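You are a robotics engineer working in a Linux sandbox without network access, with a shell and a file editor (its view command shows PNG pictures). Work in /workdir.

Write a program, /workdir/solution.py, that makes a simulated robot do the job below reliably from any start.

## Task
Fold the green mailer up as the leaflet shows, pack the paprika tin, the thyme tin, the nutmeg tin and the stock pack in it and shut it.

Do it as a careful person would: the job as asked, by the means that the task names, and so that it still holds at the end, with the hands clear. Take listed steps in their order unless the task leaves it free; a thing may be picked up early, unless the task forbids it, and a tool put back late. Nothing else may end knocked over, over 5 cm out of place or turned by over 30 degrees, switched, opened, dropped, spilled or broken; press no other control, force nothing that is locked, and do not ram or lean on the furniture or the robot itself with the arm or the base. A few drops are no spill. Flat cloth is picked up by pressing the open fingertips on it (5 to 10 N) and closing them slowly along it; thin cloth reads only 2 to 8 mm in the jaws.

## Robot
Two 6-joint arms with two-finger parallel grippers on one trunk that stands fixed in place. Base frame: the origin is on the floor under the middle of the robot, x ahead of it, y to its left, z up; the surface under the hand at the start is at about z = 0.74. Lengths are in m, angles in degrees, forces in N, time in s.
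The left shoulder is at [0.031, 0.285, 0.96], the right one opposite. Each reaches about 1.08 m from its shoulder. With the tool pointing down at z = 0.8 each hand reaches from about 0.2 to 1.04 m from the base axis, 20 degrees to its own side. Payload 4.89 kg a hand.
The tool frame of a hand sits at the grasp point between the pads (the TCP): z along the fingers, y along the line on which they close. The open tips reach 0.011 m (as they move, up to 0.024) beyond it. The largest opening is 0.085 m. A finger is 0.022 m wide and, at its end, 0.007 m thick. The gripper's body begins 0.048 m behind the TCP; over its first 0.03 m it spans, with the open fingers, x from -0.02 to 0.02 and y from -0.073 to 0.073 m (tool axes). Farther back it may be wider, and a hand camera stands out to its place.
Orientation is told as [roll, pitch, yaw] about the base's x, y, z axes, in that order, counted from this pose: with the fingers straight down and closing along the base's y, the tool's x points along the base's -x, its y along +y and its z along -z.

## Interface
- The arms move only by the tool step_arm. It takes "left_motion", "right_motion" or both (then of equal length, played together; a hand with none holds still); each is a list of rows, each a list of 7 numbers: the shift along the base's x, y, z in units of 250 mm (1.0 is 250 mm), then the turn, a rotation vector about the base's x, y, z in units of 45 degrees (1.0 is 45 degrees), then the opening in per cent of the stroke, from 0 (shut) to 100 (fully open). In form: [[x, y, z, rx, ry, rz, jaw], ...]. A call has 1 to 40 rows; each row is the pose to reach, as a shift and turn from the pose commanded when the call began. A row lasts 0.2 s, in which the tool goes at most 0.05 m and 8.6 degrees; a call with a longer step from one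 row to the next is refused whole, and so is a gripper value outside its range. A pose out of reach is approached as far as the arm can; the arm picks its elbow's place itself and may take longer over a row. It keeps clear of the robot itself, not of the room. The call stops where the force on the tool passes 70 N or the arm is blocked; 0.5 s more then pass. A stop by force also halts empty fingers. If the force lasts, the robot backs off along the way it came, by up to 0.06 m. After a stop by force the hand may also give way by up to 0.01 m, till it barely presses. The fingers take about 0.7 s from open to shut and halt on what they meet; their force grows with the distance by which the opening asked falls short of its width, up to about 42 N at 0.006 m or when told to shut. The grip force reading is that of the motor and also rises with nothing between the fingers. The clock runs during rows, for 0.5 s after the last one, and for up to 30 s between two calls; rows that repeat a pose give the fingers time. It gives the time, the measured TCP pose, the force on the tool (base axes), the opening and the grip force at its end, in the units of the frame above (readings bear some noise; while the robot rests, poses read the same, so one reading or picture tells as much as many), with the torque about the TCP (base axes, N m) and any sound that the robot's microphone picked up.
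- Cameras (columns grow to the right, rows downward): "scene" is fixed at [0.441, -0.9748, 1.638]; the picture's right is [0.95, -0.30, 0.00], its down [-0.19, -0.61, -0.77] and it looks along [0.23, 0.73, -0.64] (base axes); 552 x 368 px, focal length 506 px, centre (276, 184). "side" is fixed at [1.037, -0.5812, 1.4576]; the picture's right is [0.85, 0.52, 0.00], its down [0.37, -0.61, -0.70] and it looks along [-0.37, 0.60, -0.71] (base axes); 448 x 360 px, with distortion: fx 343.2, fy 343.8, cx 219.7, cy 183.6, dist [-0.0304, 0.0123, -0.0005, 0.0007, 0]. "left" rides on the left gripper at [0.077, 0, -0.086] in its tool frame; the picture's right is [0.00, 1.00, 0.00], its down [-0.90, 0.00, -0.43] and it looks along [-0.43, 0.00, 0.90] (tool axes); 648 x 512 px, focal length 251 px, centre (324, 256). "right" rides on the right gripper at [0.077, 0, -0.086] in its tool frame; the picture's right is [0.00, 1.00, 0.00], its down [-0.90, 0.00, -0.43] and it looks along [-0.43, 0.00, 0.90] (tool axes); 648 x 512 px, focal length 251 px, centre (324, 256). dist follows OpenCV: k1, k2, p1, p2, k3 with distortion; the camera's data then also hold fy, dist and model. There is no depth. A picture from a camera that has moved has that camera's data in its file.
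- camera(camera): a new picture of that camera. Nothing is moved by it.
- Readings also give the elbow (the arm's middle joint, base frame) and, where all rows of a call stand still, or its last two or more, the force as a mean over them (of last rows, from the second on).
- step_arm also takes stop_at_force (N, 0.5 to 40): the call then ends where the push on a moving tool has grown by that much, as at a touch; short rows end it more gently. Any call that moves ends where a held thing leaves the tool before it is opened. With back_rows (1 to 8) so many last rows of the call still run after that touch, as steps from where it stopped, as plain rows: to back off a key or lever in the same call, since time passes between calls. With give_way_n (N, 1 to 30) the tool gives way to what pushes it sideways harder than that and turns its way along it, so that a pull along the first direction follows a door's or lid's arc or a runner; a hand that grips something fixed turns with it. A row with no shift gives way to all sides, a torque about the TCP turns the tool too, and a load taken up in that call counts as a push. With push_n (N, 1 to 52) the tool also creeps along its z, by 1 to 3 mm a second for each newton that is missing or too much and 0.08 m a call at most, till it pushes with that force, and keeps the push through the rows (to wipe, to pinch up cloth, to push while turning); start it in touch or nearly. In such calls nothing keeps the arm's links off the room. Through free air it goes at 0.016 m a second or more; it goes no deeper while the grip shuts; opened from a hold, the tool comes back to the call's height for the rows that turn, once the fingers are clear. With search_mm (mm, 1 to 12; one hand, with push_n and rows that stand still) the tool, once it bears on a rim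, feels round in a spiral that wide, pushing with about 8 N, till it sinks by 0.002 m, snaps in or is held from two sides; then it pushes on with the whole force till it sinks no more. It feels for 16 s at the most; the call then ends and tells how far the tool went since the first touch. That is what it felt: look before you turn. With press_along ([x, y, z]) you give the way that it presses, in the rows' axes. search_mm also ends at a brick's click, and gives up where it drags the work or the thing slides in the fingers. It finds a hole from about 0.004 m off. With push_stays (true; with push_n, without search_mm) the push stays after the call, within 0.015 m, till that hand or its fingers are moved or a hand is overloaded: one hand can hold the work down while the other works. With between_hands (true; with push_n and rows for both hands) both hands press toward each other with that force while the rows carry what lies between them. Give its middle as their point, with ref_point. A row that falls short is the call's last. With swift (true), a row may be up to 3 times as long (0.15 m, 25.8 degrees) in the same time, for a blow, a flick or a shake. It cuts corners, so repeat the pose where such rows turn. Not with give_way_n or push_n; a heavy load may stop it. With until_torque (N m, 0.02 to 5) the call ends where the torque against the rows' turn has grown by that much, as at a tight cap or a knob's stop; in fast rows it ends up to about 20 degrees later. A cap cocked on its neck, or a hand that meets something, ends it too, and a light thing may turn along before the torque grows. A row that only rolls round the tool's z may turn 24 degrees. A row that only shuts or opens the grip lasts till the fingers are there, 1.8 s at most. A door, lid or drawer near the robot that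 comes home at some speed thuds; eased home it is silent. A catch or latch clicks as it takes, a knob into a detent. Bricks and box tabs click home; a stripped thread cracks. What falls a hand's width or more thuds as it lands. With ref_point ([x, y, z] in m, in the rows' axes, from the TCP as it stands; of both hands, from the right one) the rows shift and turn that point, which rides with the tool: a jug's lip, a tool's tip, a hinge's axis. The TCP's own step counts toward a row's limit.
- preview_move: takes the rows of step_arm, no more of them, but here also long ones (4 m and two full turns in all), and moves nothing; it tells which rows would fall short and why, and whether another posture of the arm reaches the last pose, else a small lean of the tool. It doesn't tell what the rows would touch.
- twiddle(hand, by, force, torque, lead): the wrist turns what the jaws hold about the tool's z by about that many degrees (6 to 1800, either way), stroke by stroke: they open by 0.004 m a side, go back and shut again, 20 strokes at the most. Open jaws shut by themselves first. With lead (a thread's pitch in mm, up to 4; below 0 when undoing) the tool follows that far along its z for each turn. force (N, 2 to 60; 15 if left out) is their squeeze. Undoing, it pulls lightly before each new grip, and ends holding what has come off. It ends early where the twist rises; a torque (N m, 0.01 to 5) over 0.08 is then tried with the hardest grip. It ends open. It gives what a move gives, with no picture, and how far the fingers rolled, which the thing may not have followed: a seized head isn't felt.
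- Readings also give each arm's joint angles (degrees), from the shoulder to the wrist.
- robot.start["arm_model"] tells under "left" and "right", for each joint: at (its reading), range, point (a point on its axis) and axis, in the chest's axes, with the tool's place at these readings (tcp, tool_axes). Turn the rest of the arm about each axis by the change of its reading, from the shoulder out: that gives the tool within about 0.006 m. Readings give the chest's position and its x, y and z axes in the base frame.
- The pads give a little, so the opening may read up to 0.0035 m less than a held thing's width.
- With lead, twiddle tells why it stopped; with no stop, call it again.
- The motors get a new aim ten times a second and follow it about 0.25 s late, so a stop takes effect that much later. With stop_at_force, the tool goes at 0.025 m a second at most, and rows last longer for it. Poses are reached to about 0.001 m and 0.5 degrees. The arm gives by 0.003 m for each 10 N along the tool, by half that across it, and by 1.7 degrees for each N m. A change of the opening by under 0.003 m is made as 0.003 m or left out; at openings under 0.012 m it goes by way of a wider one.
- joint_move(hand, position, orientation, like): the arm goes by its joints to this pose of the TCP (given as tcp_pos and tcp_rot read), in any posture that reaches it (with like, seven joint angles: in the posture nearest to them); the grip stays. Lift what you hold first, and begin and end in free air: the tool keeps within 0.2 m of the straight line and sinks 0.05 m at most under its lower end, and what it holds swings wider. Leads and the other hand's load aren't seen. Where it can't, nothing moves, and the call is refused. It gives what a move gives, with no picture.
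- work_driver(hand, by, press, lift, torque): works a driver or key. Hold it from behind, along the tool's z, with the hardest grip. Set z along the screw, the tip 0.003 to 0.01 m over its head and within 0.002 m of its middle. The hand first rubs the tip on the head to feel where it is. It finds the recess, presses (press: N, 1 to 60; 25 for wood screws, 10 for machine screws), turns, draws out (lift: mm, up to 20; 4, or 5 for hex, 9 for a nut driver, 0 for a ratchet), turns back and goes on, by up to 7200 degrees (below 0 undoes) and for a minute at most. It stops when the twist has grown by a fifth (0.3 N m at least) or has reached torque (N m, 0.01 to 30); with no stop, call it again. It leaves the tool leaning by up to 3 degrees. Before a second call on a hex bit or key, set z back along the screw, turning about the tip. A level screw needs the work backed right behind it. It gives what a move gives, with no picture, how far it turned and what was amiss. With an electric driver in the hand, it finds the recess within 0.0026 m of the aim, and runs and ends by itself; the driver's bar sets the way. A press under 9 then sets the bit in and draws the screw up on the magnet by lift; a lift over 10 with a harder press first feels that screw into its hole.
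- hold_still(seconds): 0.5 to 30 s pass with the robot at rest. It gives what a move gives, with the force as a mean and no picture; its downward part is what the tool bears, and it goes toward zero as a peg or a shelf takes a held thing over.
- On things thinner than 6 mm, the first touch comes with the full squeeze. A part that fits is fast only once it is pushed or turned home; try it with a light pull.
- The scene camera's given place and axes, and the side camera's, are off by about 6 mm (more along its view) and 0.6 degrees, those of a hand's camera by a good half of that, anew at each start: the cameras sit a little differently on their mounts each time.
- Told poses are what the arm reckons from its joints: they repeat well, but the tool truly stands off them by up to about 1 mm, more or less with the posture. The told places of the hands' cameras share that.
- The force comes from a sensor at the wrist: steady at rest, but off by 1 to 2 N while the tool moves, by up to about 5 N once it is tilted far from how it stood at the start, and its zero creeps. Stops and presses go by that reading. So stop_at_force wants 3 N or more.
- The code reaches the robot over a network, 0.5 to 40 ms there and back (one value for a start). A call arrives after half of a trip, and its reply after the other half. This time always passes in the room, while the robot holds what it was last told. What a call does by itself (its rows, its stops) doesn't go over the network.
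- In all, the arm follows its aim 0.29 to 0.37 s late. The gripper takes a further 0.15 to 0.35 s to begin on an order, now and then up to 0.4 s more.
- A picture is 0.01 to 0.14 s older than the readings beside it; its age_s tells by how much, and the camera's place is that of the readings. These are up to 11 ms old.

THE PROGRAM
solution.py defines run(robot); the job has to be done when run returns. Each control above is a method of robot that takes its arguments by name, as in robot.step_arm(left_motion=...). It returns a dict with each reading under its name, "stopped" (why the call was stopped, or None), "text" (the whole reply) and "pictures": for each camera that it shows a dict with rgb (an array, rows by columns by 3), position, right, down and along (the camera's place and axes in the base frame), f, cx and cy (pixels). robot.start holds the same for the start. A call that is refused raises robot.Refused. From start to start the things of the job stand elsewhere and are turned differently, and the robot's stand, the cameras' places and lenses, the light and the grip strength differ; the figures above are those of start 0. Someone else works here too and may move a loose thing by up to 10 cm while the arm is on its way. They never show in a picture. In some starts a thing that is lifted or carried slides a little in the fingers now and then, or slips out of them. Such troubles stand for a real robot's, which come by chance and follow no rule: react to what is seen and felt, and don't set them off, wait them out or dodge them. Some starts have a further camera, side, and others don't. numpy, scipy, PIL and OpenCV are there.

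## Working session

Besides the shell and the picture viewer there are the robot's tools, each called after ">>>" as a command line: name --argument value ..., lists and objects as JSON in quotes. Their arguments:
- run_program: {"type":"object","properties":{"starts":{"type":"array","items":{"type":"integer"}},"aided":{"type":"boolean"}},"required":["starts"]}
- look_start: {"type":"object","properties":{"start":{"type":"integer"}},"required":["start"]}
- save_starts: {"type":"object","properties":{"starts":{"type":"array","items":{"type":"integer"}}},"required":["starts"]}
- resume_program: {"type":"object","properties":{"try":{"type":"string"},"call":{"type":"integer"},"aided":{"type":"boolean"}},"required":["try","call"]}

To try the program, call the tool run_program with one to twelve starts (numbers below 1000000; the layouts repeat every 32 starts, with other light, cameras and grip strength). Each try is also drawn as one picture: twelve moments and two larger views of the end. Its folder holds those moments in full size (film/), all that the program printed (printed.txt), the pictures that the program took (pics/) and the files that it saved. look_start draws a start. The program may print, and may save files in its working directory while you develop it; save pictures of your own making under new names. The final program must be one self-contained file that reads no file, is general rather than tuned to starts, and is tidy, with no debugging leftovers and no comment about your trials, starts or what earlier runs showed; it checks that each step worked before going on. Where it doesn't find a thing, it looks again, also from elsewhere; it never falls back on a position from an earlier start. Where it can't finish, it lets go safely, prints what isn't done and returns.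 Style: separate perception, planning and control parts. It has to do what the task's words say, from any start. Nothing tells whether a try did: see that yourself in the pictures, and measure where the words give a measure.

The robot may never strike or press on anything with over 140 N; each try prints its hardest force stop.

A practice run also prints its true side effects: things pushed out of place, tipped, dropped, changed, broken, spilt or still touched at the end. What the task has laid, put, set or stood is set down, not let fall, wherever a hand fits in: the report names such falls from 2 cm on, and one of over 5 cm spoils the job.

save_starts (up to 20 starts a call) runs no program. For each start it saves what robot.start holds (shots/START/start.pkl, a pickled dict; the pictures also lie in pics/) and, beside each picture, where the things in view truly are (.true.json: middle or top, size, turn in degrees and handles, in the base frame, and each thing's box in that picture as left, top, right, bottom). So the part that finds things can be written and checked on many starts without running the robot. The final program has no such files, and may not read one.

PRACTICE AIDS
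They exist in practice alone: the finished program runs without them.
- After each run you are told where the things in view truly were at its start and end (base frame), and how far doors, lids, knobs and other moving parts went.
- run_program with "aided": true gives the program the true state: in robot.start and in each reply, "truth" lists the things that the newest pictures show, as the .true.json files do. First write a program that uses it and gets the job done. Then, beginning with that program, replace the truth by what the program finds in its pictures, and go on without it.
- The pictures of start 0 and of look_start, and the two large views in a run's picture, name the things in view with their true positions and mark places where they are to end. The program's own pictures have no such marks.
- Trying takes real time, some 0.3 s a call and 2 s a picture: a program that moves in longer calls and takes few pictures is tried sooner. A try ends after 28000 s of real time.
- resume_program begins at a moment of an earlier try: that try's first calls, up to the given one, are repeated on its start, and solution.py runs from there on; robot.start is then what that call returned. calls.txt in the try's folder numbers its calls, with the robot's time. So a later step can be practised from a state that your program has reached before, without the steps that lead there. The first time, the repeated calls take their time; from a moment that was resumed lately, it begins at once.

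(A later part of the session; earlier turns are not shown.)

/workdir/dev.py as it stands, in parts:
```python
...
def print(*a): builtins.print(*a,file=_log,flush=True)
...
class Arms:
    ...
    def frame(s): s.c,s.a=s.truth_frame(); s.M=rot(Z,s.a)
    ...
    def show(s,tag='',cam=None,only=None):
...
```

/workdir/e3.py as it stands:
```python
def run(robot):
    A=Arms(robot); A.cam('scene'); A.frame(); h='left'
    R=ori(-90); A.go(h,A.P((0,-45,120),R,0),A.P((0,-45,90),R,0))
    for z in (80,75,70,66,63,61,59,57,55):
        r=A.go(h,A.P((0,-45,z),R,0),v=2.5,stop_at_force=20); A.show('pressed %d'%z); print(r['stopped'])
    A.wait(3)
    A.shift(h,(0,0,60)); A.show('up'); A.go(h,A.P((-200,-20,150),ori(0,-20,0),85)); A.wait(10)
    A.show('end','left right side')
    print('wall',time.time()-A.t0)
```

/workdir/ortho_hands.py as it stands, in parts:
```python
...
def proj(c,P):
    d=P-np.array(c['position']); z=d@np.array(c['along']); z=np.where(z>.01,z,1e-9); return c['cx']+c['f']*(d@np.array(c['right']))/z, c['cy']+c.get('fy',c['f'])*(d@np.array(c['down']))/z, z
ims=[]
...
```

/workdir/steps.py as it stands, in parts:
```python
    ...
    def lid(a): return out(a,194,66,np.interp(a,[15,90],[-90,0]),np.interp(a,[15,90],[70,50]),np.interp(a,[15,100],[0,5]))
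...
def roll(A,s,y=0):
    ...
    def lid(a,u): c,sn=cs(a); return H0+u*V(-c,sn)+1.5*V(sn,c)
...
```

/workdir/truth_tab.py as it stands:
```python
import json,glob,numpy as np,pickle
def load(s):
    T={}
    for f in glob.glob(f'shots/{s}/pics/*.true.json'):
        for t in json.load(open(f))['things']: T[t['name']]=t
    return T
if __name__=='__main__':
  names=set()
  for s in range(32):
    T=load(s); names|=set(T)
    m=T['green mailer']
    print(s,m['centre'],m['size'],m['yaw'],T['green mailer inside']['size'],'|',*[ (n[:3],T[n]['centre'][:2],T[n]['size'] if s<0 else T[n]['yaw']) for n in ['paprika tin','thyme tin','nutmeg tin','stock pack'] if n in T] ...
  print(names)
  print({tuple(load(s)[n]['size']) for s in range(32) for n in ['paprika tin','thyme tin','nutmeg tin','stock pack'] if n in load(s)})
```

View /workdir/pics/m.png

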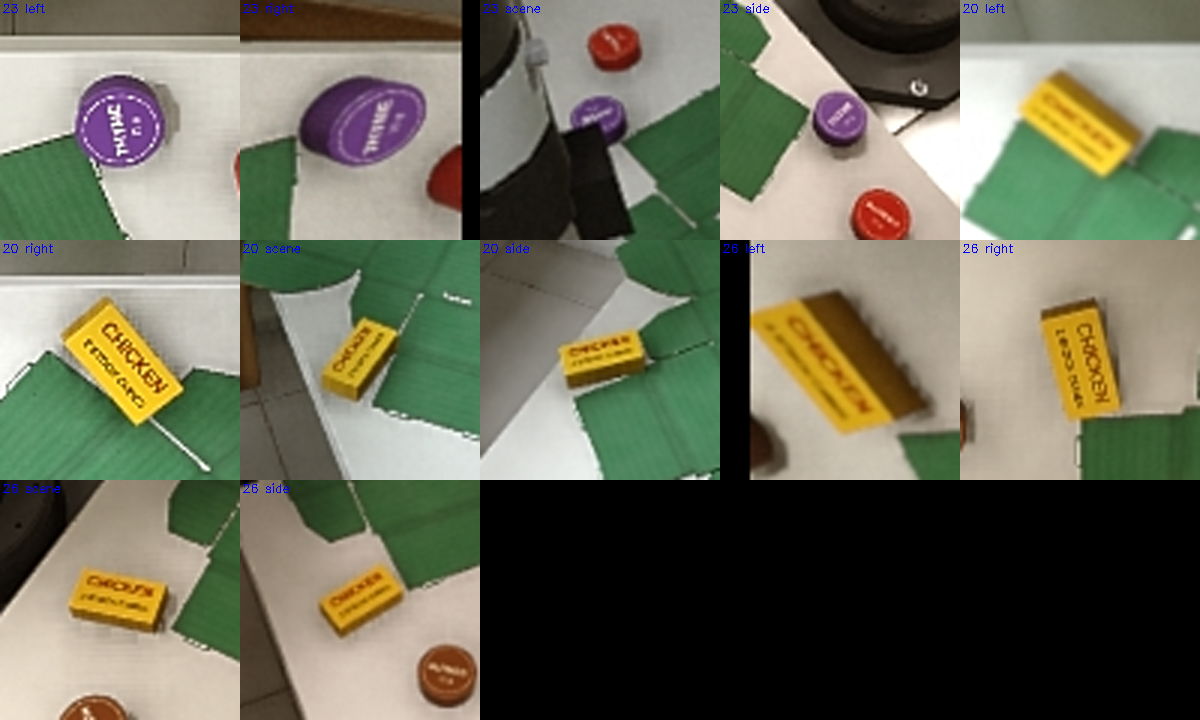

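```bash
mkdir -p /workdir/src && cd /workdir
cat > src/1_geometry.py <<'EOF'
"""Fold a roll-end mailer, pack three tins and a stock pack in it and shut it.

Lengths are in mm, angles in degrees and forces in N. The table frame has x to the robot's right,
y away from it and z up from the table top. The mailer's frame lies in the middle of its floor,
with y toward the lid. A side is -1 (left) or +1 (right), for the mailer and for the hands alike.
"""
from dataclasses import dataclass, field, replace

import cv2
import numpy as np
from scipy.optimize import least_squares
from scipy.spatial.transform import Rotation

# ======================================================================================
# Geometry
# ======================================================================================

LEFT, RIGHT = -1, 1
SIDES = (LEFT, RIGHT)
NAME = {LEFT: "left", RIGHT: "right"}
X, Y, Z = np.eye(3)
TABLE_HEIGHT = 740.0
BASE_TO_TABLE = np.array([[0.0, -1, 0], [1, 0, 0], [0, 0, 1]])
OPEN = 85.0
CARD = 3.0


class Failure(Exception):
    """A step could not be brought to its end."""


def vec(*values):
    return np.array(values, float)


def cos_sin(angle):
    return vec(np.cos(np.radians(angle)), np.sin(np.radians(angle)))


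def turn(axis, angle):
    return cv2.Rodrigues(np.asarray(axis, float) * np.radians(angle))[0]


def wrap(angle, period=360):
    return (angle + period / 2) % period - period / 2


def table_point(base_point):
    return BASE_TO_TABLE @ (1000 * np.asarray(base_point, float)) - TABLE_HEIGHT * Z


def tip_reach(opening):
    """How far the fingertips stand beyond the TCP at this opening."""
    return np.sqrt(57.5**2 - (opening / 2 - 5.7) ** 2) - 33.2


def attitude(spin=0.0, right=0.0, back=0.0):
    """Tool axes: upright with the jaws along x and the camera in front, then spun and leant."""
    upright = np.array([[0.0, -1, 0], [-1, 0, 0], [0, 0, -1]])
    return turn(X, -back) @ turn(Y, right) @ turn(Z, spin) @ upright


@dataclass(frozen=True)
class Frame:
    """A place and a turn on the table top."""

    x: float = 0.0
    y: float = 0.0
    yaw: float = 0.0

    @property
    def axes(self):
        return turn(Z, self.yaw)

    @property
    def origin(self):
        return vec(self.x, self.y, 0)

    def outward(self, points):
        return np.asarray(points, float) @ self.axes.T + self.origin

    def inward(self, points):
        return (np.asarray(points, float) - self.origin) @ self.axes


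# ---- The die-cut blank ----------------------------------------------------------------

@dataclass(frozen=True)
class Panel:
    """A convex piece of the flat blank; a positive fold about its crease raises it."""

    outline: list
    parent: str = None
    crease: tuple = None
    axis: tuple = None


def blank_pattern():
    def band(half_width, start, end):
        return [(-half_width, start), (half_width, start), (half_width, end), (-half_width, end)]

    tuck = [(88, 231.5), (88, 266), (83, 278), (70, 284)]
    panels = {
        "floor": Panel(band(103.3, -59, 59)),
        "front wall": Panel(band(100, -117, -59), "floor", (0, -59), (-1, 0)),
        "back wall": Panel(band(100, 59, 117), "floor", (0, 59), (1, 0)),
        "lid": Panel(band(92, 117, 231.5), "back wall", (0, 117), (1, 0)),
        "tuck": Panel(tuck + [(-x, y) for x, y in tuck[::-1]], "lid", (0, 231.5), (1, 0)),
    }
    ear = [(100, 63), (151, 63), (155, 67), (155, 100), (132, 113), (100, 115)]
    flaps = {
        "front ear": ("front wall", [(x, -y) for x, y in ear]),
        "back ear": ("back wall", ear),
        "outer wall": ("floor", [(103.3, -60), (161.4, -60), (161.4, 60), (103.3, 60)]),
        "wall top": ("outer wall", [(161.4, -56), (168.1, -56), (168.1, 56), (161.4, 56)]),
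        "inner wall": ("wall top", [(168.1, -56), (224.5, -53.5), (224.5, 53.5), (168.1, 56)]),
        "wing": ("lid", [(92, 120), (104, 123), (114, 130), (126, 144), (141, 168), (141, 208), (92, 225)]),
    }
    for side in SIDES:
        for name, (parent, outline) in flaps.items():
            outline = [(side * x, y) for x, y in outline]
            parent = part(side, parent) if parent in flaps else parent
            panels[part(side, name)] = Panel(outline, parent, (outline[0][0], 0), (0, -side))
    return panels


def part(side, name):
    return f"{NAME[side]} {name}"


PANELS = blank_pattern()


@dataclass(frozen=True)
class Mailer:
    """Where the mailer lies and how far each crease is folded."""

    frame: Frame = Frame()
    folds: dict = field(default_factory=dict)

    def fold(self, name):
        return self.folds.get(name, 0.0)

    def folded(self, changes):
        return replace(self, folds={**self.folds, **changes})

    def placements(self):
        """For each panel, the rotation and shift that take it from the pattern to the table frame."""
        placed = {"floor": (self.frame.axes, self.frame.origin + CARD / 2 * Z)}
        for name, panel in PANELS.items():
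            if panel.parent:
                rotation, shift = placed[panel.parent]
                own, crease = turn((*panel.axis, 0), self.fold(name)), vec(*panel.crease, 0)
                placed[name] = (rotation @ own, rotation @ (crease - own @ crease) + shift)
        return placed

    def corners(self):
        """The corners of each panel's slab."""
        return [np.array([(x, y, z) for x, y in PANELS[name].outline for z in (-CARD / 2, CARD / 2)])
                @ rotation.T + shift for name, (rotation, shift) in self.placements().items()]


# ---- The things to pack ---------------------------------------------------------------

STOCK = "stock pack"
HUES = {"paprika tin": (-22, 12), "nutmeg tin": (13, 31), STOCK: (34, 58), "thyme tin": (-105, -50)}
TIN_SIZE, STOCK_SIZE = vec(48, 48, 20), vec(64, 32, 19)


@dataclass(frozen=True)
class Thing:
    """A tin or the stock pack, whose long side lies along its frame's x."""

    name: str
    frame: Frame

    @property
    def size(self):
        return STOCK_SIZE if self.name == STOCK else TIN_SIZE

    @property
    def place(self):
        return vec(self.frame.x, self.frame.y)

    def corners(self, foot=0.0):
        if self.name == STOCK:
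            rim = [self.size[:2] / 2 * signs for signs in ((1, 1), (-1, 1), (-1, -1), (1, -1))]
        else:
            rim = [self.size[0] / 2 * cos_sin(angle) for angle in range(0, 360, 12)]
        return self.frame.outward([(*point, foot + z) for z in (0, self.size[2]) for point in rim])
EOF
cat > src/2_perception.py <<'EOF'


# ======================================================================================
# Perception
# ======================================================================================

# The part of a hand camera's picture that the open gripper hides, in units of the focal length.
GRIPPER_SHADOW = [(0, 0.65), (0.41, 0.65), (0.28, 0.35), (0.29, 0.12), (0.51, 0.12), (0.66, 0.35),
                  (0.94, 0.44), (1.6, 0.95), (1.6, 1.5), (0, 1.5)]


class View:
    """One picture of a hand camera. Its trim corrects how that camera sits on its mount."""

    def __init__(self, side, picture, trim):
        self.side, self.trim = side, trim
        self.position = table_point(picture["position"])
        self.axes = np.array([picture[key] for key in ("right", "down", "along")]) @ BASE_TO_TABLE.T
        self.focal = vec(picture["f"], picture.get("fy", picture["f"]))
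        self.middle = vec(picture["cx"], picture["cy"]) - 0.5
        self.distortion = picture.get("dist")
        rgb = cv2.GaussianBlur(np.asarray(picture["rgb"], np.float32), (0, 0), 0.6)
        self.clear = np.zeros(rgb.shape[:2], np.float32)
        self.clear[3:-3, 3:-3] = 1
        for side in SIDES:
            shadow = np.array(GRIPPER_SHADOW) * (side, 1) * self.focal + self.middle
            cv2.fillPoly(self.clear, [np.round(shadow).astype(np.int32)], 0)
        self.rgb = self._balanced(rgb)
        red, green, blue = cv2.split(self.rgb)
        self.excess = np.minimum(green - red, 4 * (green - blue) + 20)
        self.tint = self.excess / (green + red + 20)
        self.green = np.clip((self.tint - 0.1) / 0.12, 0, 1)

    def _balanced(self, rgb):
        """The picture with the colour cast of its bright, pale parts taken out."""
        pixels = rgb[::4, ::4][self.clear[::4, ::4] > 0]
        pale = pixels[pixels.min(axis=1) >= np.percentile(pixels.min(axis=1), 70)]
        white = np.median(pale, axis=0) + 1
        return rgb * (white.mean() / white)

    @property
    def eye(self):
        return self.position + self.trim[:3] @ self.axes

    def project(self, points):
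        axes = cv2.Rodrigues(np.radians(self.trim[3:]))[0] @ self.axes
        local = (np.asarray(points, float) - self.eye) @ axes.T
        flat = local[..., :2] / np.maximum(local[..., 2:], 1.0)
        if self.distortion is not None:
            k1, k2, p1, p2, k3 = self.distortion
            x, y = np.clip(flat[..., 0], -2, 2), np.clip(flat[..., 1], -2, 2)
            r2 = x * x + y * y
            radial = 1 + r2 * (k1 + r2 * (k2 + r2 * k3))
            flat = np.stack([x * radial + 2 * p1 * x * y + p2 * (r2 + 2 * x * x),
                             y * radial + 2 * p2 * x * y + p1 * (r2 + 2 * y * y)], axis=-1)
        return np.clip(flat * self.focal + self.middle, -5000, 5000)

    def hue_mask(self, name):
        """The pixels that have the colour of this thing."""
        hue, _, value = cv2.split(cv2.cvtColor(self.rgb, cv2.COLOR_RGB2HSV))
        vivid = (value - self.rgb.min(axis=2)) / (value + 25) > 0.3
        low, high = HUES[name]
        return (vivid & (wrap(hue) > low) & (wrap(hue) < high)) * self.clear


def sample(image, pixels):
    """The image's values at a two-dimensional array of pixel places; 0 outside of it."""
    return cv2.remap(image, pixels.astype(np.float32), None, cv2.INTER_LINEAR)


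def table_grid(xs, ys, z=0.0):
    x, y = np.meshgrid(xs, ys)
    return np.stack([x, y, np.full(x.shape, z)], axis=-1)


def fused(views, images, points, default=0.0):
    """The mean of the images at these points, over the views that show them."""
    total, weight = 0.2 * default, 0.2
    for view, image in zip(views, images):
        pixels = view.project(points)
        seen = sample(view.clear, pixels)
        total, weight = total + seen * sample(image, pixels), weight + seen
    return total / weight


# ---- The table's front edge -----------------------------------------------------------

def find_table_edge(views):
    """A frame on the table's front edge: the straight line where the floor gives way to the top."""
    xs, ys = np.arange(-450.0, 451, 10), np.arange(380.0, 700)
    best_score, best = 0.03, None
    for yaw in np.arange(-4, 4.1, 0.25):
        points = Frame(yaw=yaw).outward(table_grid(xs, ys))
        steps = []
        for view in views:
            pixels = view.project(points)
            usable = cv2.erode(sample(view.clear * (view.green < 0.3), pixels), np.ones((17, 1))) > 0.99
            light = np.log(sample(view.rgb.min(axis=2), pixels) + 10)
            kernel = np.float32([[-1], [-1], [-2], [-3], [-4], [0], [4], [3], [2], [1], [1]]) / 11
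            steps.append(np.where(usable, np.clip(cv2.filter2D(light, -1, kernel), -0.4, 0.4), np.nan))
        steps = np.hstack(steps)
        scores = np.nansum(steps, axis=1) / (np.isfinite(steps).sum(axis=1) + 40)
        if scores.max() > best_score:
            best_score, best = scores.max(), (ys[scores.argmax()], yaw)
    return best and Frame(0.0, best[0] / cos_sin(best[1])[0], best[1])


# ---- The mailer -----------------------------------------------------------------------

def half_planes(outline):
    """Outward normals and offsets of a convex outline's sides."""
    corners = np.array(outline, float)
    normals = (np.roll(corners, -1, axis=0) - corners)[:, ::-1] * (1, -1)
    normals /= np.linalg.norm(normals, axis=1, keepdims=True)
    normals *= np.sign(np.sum(normals * (corners - corners.mean(axis=0)), axis=1, keepdims=True))
    return normals, np.sum(normals * corners, axis=1)


BOUNDS = [half_planes(panel.outline) for panel in PANELS.values()]


def within(index, points, margin=0.0):
    normals, offsets = BOUNDS[index]
    return np.all(points[..., :2] @ normals.T < offsets + margin, axis=-1)


def rim_samples(spacing=6.0):
    """Points along all panels' rims: panel number, place, outward normal, and whether the rim is cut."""
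    owners, places, normals = [], [], []
    for index, panel in enumerate(PANELS.values()):
        corners = np.array(panel.outline, float)
        for start, end, normal in zip(corners, np.roll(corners, -1, axis=0), BOUNDS[index][0]):
            count = max(1, round(np.linalg.norm(end - start) / spacing))
            for share in (np.arange(count) + 0.5) / count:
                owners.append(index)
                places.append((*(start + share * (end - start)), 0))
                normals.append((*normal, 0))
    places, normals = np.array(places), np.array(normals)
    creased = np.any([within(index, places + 0.8 * normals) for index in range(len(PANELS))], axis=0)
    return np.array(owners), places, normals, ~creased


RIM_OWNER, RIM_PLACE, RIM_NORMAL, RIM_CUT = rim_samples()


def stacked_placements(mailer):
    placed = mailer.placements()
    return np.array([placed[name][0] for name in PANELS]), np.array([placed[name][1] for name in PANELS])


def place_points(placements, owners, points):
    rotations, shifts = placements
    return np.einsum("nij,nj->ni", rotations[owners], points) + shifts[owners]


@dataclass
class Rim:
    """The rim points at which a view should show green giving way to another colour."""

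    view: View
    owners: np.ndarray
    points: np.ndarray
    normals: np.ndarray
    seen_at: np.ndarray = None
    found: np.ndarray = None

    def misses(self, placements):
        """How far, in pixels, the model's rim lies from the rim that was seen."""
        pixels = self.view.project(place_points(placements, self.owners, self.points))
        return np.sum((pixels - self.seen_at) * self.normals, axis=1)[self.found]


def visible_rim(mailer, view):
    rotations, shifts = placements = stacked_placements(mailer)
    eyes = np.einsum("nji,nj->ni", rotations, view.eye - shifts)
    points = RIM_PLACE + np.outer(np.sign(eyes[RIM_OWNER, 2]), CARD / 2 * Z)
    places = place_points(placements, RIM_OWNER, points)
    pixels = view.project(places)
    along = view.project(place_points(placements, RIM_OWNER, points + np.cross(Z, RIM_NORMAL))) - pixels
    across = view.project(place_points(placements, RIM_OWNER, points + RIM_NORMAL)) - pixels
    normals = along[:, ::-1] * (1, -1) / (np.linalg.norm(along, axis=1, keepdims=True) + 1e-9)
    normals *= np.sign(np.sum(normals * across, axis=1, keepdims=True))

    sight = eyes[RIM_OWNER] - points
    distance = np.linalg.norm(sight, axis=1)
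    usable = np.abs(sight[:, 2]) > 0.12 * distance
    for index, eye in enumerate(eyes):
        local = (places - shifts[index]) @ rotations[index]
        beyond = local[:, 2] * eye[2] < 0
        crossing = local + (eye - local) * (local[:, 2:] / (local[:, 2:] - eye[2] + 1e-9))
        usable &= ~(beyond & within(index, crossing, 1.5) & (RIM_OWNER != index))

    silhouette = np.zeros(view.clear.shape, np.uint8)
    for corners in mailer.corners():
        cv2.fillConvexPoly(silhouette, cv2.convexHull(np.round(view.project(corners)).astype(np.int32)), 1)
    on_outline = sample(silhouette, (pixels + 3.5 * normals)[None])[0] == 0
    cut_width = CARD * np.sum(sight * RIM_NORMAL, axis=1) / distance**2 * view.focal[0]
    usable &= on_outline | (RIM_CUT & (cut_width > 1.0))
    usable &= sample(view.clear, pixels[None])[0] > 0.99
    return Rim(view, RIM_OWNER[usable], points[usable], normals[usable], pixels[usable])


def traced_rim(mailer, view, reach):
    """The visible rim, each point moved to the nearest end of the green within so many pixels."""
    rim = visible_rim(mailer, view)
    rim.found = np.zeros(len(rim.owners), bool)
    if len(rim.owners):
        offsets = np.arange(-reach - 3, reach + 3.1, 0.5)
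        pixels = rim.seen_at[:, None] + offsets[None, :, None] * rim.normals[:, None]
        tint, excess = sample(view.tint, pixels), sample(view.excess, pixels)
        inside = np.maximum(tint[:, 2:-10], tint[:, :-12])
        outside = np.min([tint[:, 8:-4], tint[:, 10:-2], tint[:, 12:]], axis=0)
        drop = excess[:, 4:-8] - excess[:, 8:-4]
        peak = (drop >= np.roll(drop, 1, axis=1)) & (drop >= np.roll(drop, -1, axis=1))
        peak[:, [0, -1]] = False
        ends = peak & (drop > 3) & (inside > 0.15) & (outside < 0.62 * inside)
        merit = ends * np.sqrt(np.abs(drop)) / (1 + (offsets[6:-6] / reach) ** 2)
        best, rows = np.clip(merit.argmax(axis=1), 1, drop.shape[1] - 2), np.arange(len(drop))
        before, top, after = (drop[rows, best + k] for k in (-1, 0, 1))
        shift = offsets[6:-6][best] + 0.25 * (after - before) / np.maximum(2 * top - before - after, 1e-3)
        rim.found = ends.any(axis=1)
        rim.seen_at = rim.seen_at + (shift * rim.found)[:, None] * rim.normals
    return rim


def rim_evidence(mailer, views, names=None, reach=2):
    """How many rim points of these panels the views bear out, and how many they should show."""
    wanted = [index for index, name in enumerate(PANELS) if names is None or name in names]
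    found = np.concatenate([rim.found[np.isin(rim.owners, wanted)]
                            for rim in (traced_rim(mailer, view, reach) for view in views)])
    return found.sum(), len(found)


def agreement(mailer, views, names=None):
    found, expected = rim_evidence(mailer, views, names)
    return found / (expected + 1)


def refine(mailer, views, creases=(), trims=(), reaches=(10, 6, 4, 3)):
    """Fit the mailer's place, these creases and, in place, these camera trims to the rims seen."""
    start = np.concatenate([[mailer.frame.x, mailer.frame.y, mailer.frame.yaw],
                            [mailer.fold(name) for name in creases], *trims])
    spread = np.concatenate([[20, 20, 10], np.full(len(creases), 6), *([4, 4, 4, 0.6, 0.6, 0.6] for _ in trims)])

    def unpack(values):
        for number, trim in enumerate(trims):
            trim[:] = values[3 + len(creases) + 6 * number:][:6]
        return Mailer(Frame(*values[:3]), {**mailer.folds, **dict(zip(creases, values[3:]))})

    def residuals(values, rims):
        placements = stacked_placements(unpack(values))
        return np.concatenate([rim.misses(placements) for rim in rims] + [0.5 * (values - start) / spread])

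    values = start
    for reach in reaches:
        rims = [traced_rim(unpack(values), view, reach) for view in views]
        values = least_squares(residuals, values, args=(rims,), loss="cauchy", f_scale=reach / 4,
                               x_scale=spread, max_nfev=12).x
    return unpack(values)


def carried_by(name):
    """This panel and all that hang on it."""
    return [name] + [child for other, panel in PANELS.items() if panel.parent == name for child in carried_by(other)]


def scan_crease(mailer, views, name, low, high):
    """The mailer with this crease at the fold, between low and high, that suits the views best."""
    def merit(fold):
        found, expected = rim_evidence(mailer.folded({name: fold}), views, carried_by(name), reach=3)
        return found - 0.45 * expected

    folds = np.arange(low, high + 1, 2.0 if len(carried_by(name)) > 3 else 4.0)
    merits = np.convolve([merit(fold) for fold in folds], [0.25, 0.5, 0.25], "same")
    return mailer.folded({name: float(folds[merits.argmax()])})


def search(mailer, views, span, yaw_span):
    """Look for the mailer, folded as it is, within these spans of its last place and turn."""
    lattice = table_grid(np.arange(-220.0, 221, 20), np.arange(-110.0, 281, 20)).reshape(-1, 3)
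    owners, spots = np.nonzero([within(index, lattice, -2) for index in range(len(PANELS))])
    body = place_points(stacked_placements(replace(mailer, frame=Frame())), owners, lattice[spots])
    greens = [cv2.GaussianBlur(view.green, (0, 0), 2) for view in views]

    def best_near(frame, span, step, yaw):
        offsets = np.arange(-span, span + 1, step)
        origins = table_grid(frame.x + offsets, frame.y + offsets).reshape(-1, 1, 3)
        cover = fused(views, greens, origins + body @ turn(Z, yaw).T, default=0.5).mean(axis=1)
        return cover.max(), Frame(*origins[cover.argmax(), 0, :2], wrap(yaw))

    def best_first(candidates):
        return [frame for _, frame in sorted(candidates, key=lambda candidate: -candidate[0])]

    yaws = mailer.frame.yaw + np.arange(-yaw_span, yaw_span + 1, 9)
    coarse = best_first(best_near(mailer.frame, span, 18, yaw) for yaw in yaws)[:5]
    fine = [best_first(best_near(frame, 16, 4, frame.yaw + more) for more in range(-6, 7, 2))[0] for frame in coarse]
    return max((refine(replace(mailer, frame=frame), views) for frame in fine), key=lambda fit: agreement(fit, views))


# ---- The things to pack ---------------------------------------------------------------

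def find_thing(name, views, xs, ys, foot=0.0):
    """The thing of this name as it lies within a region of the table, or None."""
    masks = [view.hue_mask(name) for view in views]
    grid = table_grid(np.arange(*xs, 4.0), np.arange(*ys, 4.0), foot + 14)
    share = fused(views, masks, grid).astype(np.float32)
    score = cv2.GaussianBlur(share, (0, 0), 2.5) - cv2.GaussianBlur(share, (0, 0), 12)
    if score.max() < 0.2:
        return None
    spot = grid.reshape(-1, 3)[score.argmax()]
    directions = np.array([cos_sin(angle) for angle in range(0, 360, 10)])
    outlines = [(view, blob_extents(view, mask, spot, directions)) for view, mask in zip(views, masks)]
    outlines = [(view, extents) for view, extents in outlines if extents is not None]
    if not outlines:
        return Thing(name, Frame(*spot[:2]))

    def residuals(values):
        corners = Thing(name, Frame(*values)).corners(foot)
        return np.concatenate([(view.project(corners) @ directions.T).max(axis=0) - extents
                               for view, extents in outlines])

    yaws = (-60, -15, 30, 75) if name == STOCK else (0,)
    fit = min((least_squares(residuals, [*spot[:2], yaw], loss="cauchy", f_scale=1.5, max_nfev=40) for yaw in yaws),
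              key=lambda result: result.cost)
    return Thing(name, Frame(*fit.x[:2], wrap(fit.x[2], 180) if name == STOCK else 0.0))


def blob_extents(view, mask, spot, directions):
    """How far the coloured blob at this spot reaches in each direction, or None if it is not all in view."""
    pixel = view.project(spot)
    radius = 24 * view.focal[0] / np.linalg.norm(spot - view.eye)
    ring = view.project(spot + 40 * np.c_[directions, np.zeros(len(directions))])
    if sample(view.clear, ring[None]).min() < 0.99:
        return None
    size = max(2, round(radius / 7))
    solid = cv2.morphologyEx(mask.astype(np.uint8), cv2.MORPH_CLOSE, np.ones((3, 3)))
    cores = cv2.morphologyEx(solid, cv2.MORPH_OPEN, np.ones((size, size)))
    _, labels, _, middles = cv2.connectedComponentsWithStats(cores)
    near = [label for label, middle in enumerate(middles) if label and np.linalg.norm(middle - pixel) < 1.1 * radius]
    rows, columns = np.nonzero(np.isin(labels, near))
    if len(rows) < 0.5 * radius**2:
        return None
    return (np.c_[columns, rows] @ directions.T).max(axis=0) + 0.3
EOF
cat > t_flat.py <<'EOF'
import pickle,time,sys
exec(open('src/1_geometry.py').read()+open('src/2_perception.py').read())
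from truth_tab import load
np.set_printoptions(precision=1,suppress=True,linewidth=160)
for s in map(int,sys.argv[1:]):
    st=pickle.load(open(f'shots/{s}/start.pkl','rb')); T=load(s); t0=time.time()
    trims={k:np.zeros(6) for k in SIDES}; views=[View(k,st['pictures'][NAME[k]],trims[k]) for k in SIDES]
    m=search(Mailer(Frame(0,730,0)),views,250,180); t1=time.time(); a0=agreement(m,views)
    m=refine(m,views,trims=list(trims.values())); t2=time.time()
    tr=T['green mailer']; c=table_point(tr['centre']); e=find_table_edge(views)
    out=[]
    for n in HUES:
        g=find_thing(n,views,(-600,600),(e.y if e else 450,1050)); 
        out.append(None if g is None else (g.place-table_point(T[n]['centre'])[:2]).round(0).tolist()+([round(wrap(g.frame.yaw-T[n]['yaw']-90,180))] if n==STOCK else []))
    print(s,'err',vec(m.frame.x-c[0],m.frame.y-c[1],wrap(m.frame.yaw-tr['yaw']-90)),'%.2f %.2f'%(a0,agreement(m,views)),e and (round(e.y),float(e.yaw)),out,'%.1f %.1f %.1f'%(t1-t0,t2-t1,time.time()-t2))
EOF
python t_flat.py $(seq 0 31)
```

```text
0 err [-3.9 -0.4  0.1] 0.70 0.98 (507, 0.5) [[-8.0, 1.0], [-4.0, 3.0], [-5.0, 7.0, -3], [-5.0, -2.0]] 3.2 0.3 1.7
1 err [-1.   1.5 -0.4] 0.67 0.98 (607, 0.5) [[-5.0, 4.0], [-21.0, -1.0], [-1.0, 4.0, -1], [-5.0, 2.0]] 1.7 0.2 1.4
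2 err [ 1.3 -0.2  0.2] 0.60 0.96 (558, 0.0) [[-1.0, 3.0], [1.0, 1.0], [0.0, -0.0, 0], [-0.0, 0.0]] 1.7 0.2 1.5
3 err [-0.7  2.1  0.3] 0.77 0.98 (461, -0.25) [[-4.0, 5.0], [0.0, 4.0], [-0.0, 6.0, -1], [0.0, -6.0]] 1.8 0.2 1.4
4 err [0.1 0.5 0.5] 0.65 0.98 (458, 0.0) [[-4.0, 8.0], [0.0, 3.0], [0.0, 1.0, -1], [-3.0, 11.0]] 1.8 0.2 1.5
5 err [-3.2  1.6  0.5] 0.64 0.99 (602, -0.25) [[-8.0, 5.0], [-3.0, 5.0], [-5.0, 8.0, 73], [4.0, -7.0]] 1.8 0.2 1.4
6 err [-0.2  0.6 -0.3] 0.48 0.98 (509, -0.25) [[-3.0, 1.0], [-2.0, 2.0], [-0.0, 4.0, 0], [-3.0, 9.0]] 1.8 0.2 1.4
7 err [-0.9  0.4 -0.3] 0.73 0.97 (508, 0.25) [[-7.0, 8.0], [-1.0, 5.0], [-1.0, 3.0, -2], [-7.0, 4.0]] 1.8 0.2 1.4
8 err [-3.4 -1.7  0. ] 0.64 0.99 (553, -0.25) [[-7.0, -1.0], [-3.0, -10.0], [-1.0, 1.0, 0], [-5.0, -2.0]] 1.8 0.2 1.4
9 err [-1.2  2.3 -0.6] 0.54 0.97 (509, -0.5) [[-4.0, 4.0], [1.0, 5.0], [2.0, 6.0, 1], [-3.0, 3.0]] 1.8 0.2 1.5
10 err [0.3 1.8 0.5] 0.70 0.97 (559, 0.25) [[-1.0, 6.0], [0.0, 7.0], [1.0, 3.0, 1], [-7.0, 7.0]] 1.7 0.2 1.5
11 err [-1.2  1.5 -0.3] 0.71 0.99 (461, -0.25) [[-1.0, 3.0], [-2.0, 3.0], [-2.0, 2.0, -1], [-2.0, 2.0]] 1.8 0.2 1.4
12 err [ 1.3  2.1 -0.4] 0.65 0.97 (460, 0.0) [[-3.0, 5.0], [0.0, 4.0], [-0.0, 3.0, -1], [-0.0, 2.0]] 1.8 0.2 1.4
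13 err [-1.2  2.5 -0.1] 0.52 0.97 (555, 0.0) [[-7.0, 3.0], [1.0, 5.0], [-1.0, 11.0, -3], [-5.0, 5.0]] 1.8 0.2 1.5
14 err [-0.1 -0.7  0.1] 0.70 0.98 (509, 0.0) [[-3.0, -0.0], [0.0, 1.0], [-1.0, 3.0, 0], [-6.0, -1.0]] 1.7 0.2 1.4
15 err [ 1.  -0.4  0.5] 0.79 0.98 (554, 0.75) [[-3.0, 1.0], [1.0, 1.0], [2.0, 3.0, -3], [-1.0, -10.0]] 1.7 0.2 1.4
16 err [ 2.1 -3.3 -0.6] 0.79 0.96 (502, -0.25) [[-0.0, 5.0], [4.0, 6.0], [-14.0, -28.0, -22], [-3.0, 3.0]] 1.6 0.2 1.4
17 err [-1.5  0.2 -0.5] 0.96 0.98 (560, 0.0) [[-5.0, 2.0], [-1.0, 5.0], [-2.0, 2.0, 0], [-5.0, 1.0]] 1.7 0.2 1.5
18 err [ 0.5  2.8 -0.7] 0.51 0.97 (462, -0.5) [[-0.0, 3.0], [2.0, 5.0], [2.0, -0.0, 0], [11.0, -6.0]] 1.8 0.2 1.4
19 err [ 0.7  0.3 -0.5] 0.94 0.99 (460, -0.25) [[-2.0, 3.0], [1.0, -0.0], [1.0, 2.0, 0], [-3.0, 9.0]] 1.8 0.2 1.4
20 err [-0.5  1.1 -0. ] 0.68 0.95 (603, 0.5) [[1.0, -4.0], [-1.0, 5.0], [-1.0, 3.0, 1], [-9.0, 8.0]] 1.8 0.2 1.4
21 err [ 3.   0.4 -0.3] 0.66 0.97 (559, 0.25) [[-2.0, 4.0], [4.0, 4.0], [3.0, 6.0, -2], [-2.0, 4.0]] 1.7 0.2 1.5
22 err [-2.6  0.1 -0.3] 0.54 0.98 (458, 0.0) [[-7.0, 2.0], None, [-0.0, 0.0, 1], [-5.0, -2.0]] 1.8 0.2 1.4
23 err [-2.2  4.6  0.2] 0.55 0.97 (556, 0.25) [[-2.0, -2.0], [-4.0, 0.0], [-4.0, 12.0, -1], [-5.0, 6.0]] 1.9 0.2 1.4
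24 err [-0.6  2.4  0.5] 0.57 0.93 (511, 0.0) [[-3.0, 6.0], [-2.0, 5.0], [-2.0, 5.0, 2], [-5.0, 7.0]] 1.8 0.2 1.5
25 err [-2.8  0.1  0.3] 0.75 0.95 (555, -0.75) [[-3.0, -1.0], [-1.0, 7.0], [-3.0, 7.0, -4], [-8.0, 4.0]] 2.1 0.2 1.5
26 err [ 0.1  2.6 -0.2] 0.70 0.96 (507, -0.5) [[7.0, -2.0], [2.0, 4.0], [-1.0, 3.0, 0], [-3.0, 5.0]] 1.8 0.2 1.4
27 err [-2.3 -1.  -0.3] 0.61 0.98 (508, 0.0) [[-7.0, 1.0], [-2.0, -0.0], [-1.0, -0.0, 1], [-6.0, -7.0]] 1.8 0.2 1.4
28 err [ 3.5 -0.6 -0.2] 0.73 0.98 (608, -0.25) [[-1.0, 4.0], [3.0, 1.0], [4.0, 3.0, 0], [-2.0, 11.0]] 1.7 0.2 1.4
29 err [-1.7  1.7 -0.3] 0.73 0.98 (557, -0.5) [[-4.0, 2.0], [-2.0, 8.0], [-1.0, 6.0, 0], [0.0, -8.0]] 1.8 0.2 1.4
30 err [0.6 2.1 0.4] 0.57 0.97 (556, -0.5) [[-3.0, 4.0], [-15.0, 8.0], [3.0, 3.0, -3], [4.0, -5.0]] 1.6 0.2 1.4
31 err [ 0.5  2.5 -0.1] 0.72 0.98 (558, 0.5) [[-3.0, 9.0], [-0.0, 4.0], [1.0, 5.0, -2], [6.0, -6.0]] 1.6 0.2 1.4
```

```bash
cd /workdir && ls && wc -l src/* steps.py dev.py e2.py e3.py model.py
```

```text
base.py
dev.py
e1.py
e2.py
e3.py
geo.py
lg
model.py
mont.py
ortho_all.py
ortho_hands.py
pics
pv_fit.py
pv_q.pkl
runs
scan.py
shots
solution.py
src
start0
steps.py
t_flat.py
truth_tab.py
  190 src/1_geometry.py
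  343 src/2_perception.py
  174 steps.py
  100 dev.py
   37 e2.py
    9 e3.py
  102 model.py
  955 total
```

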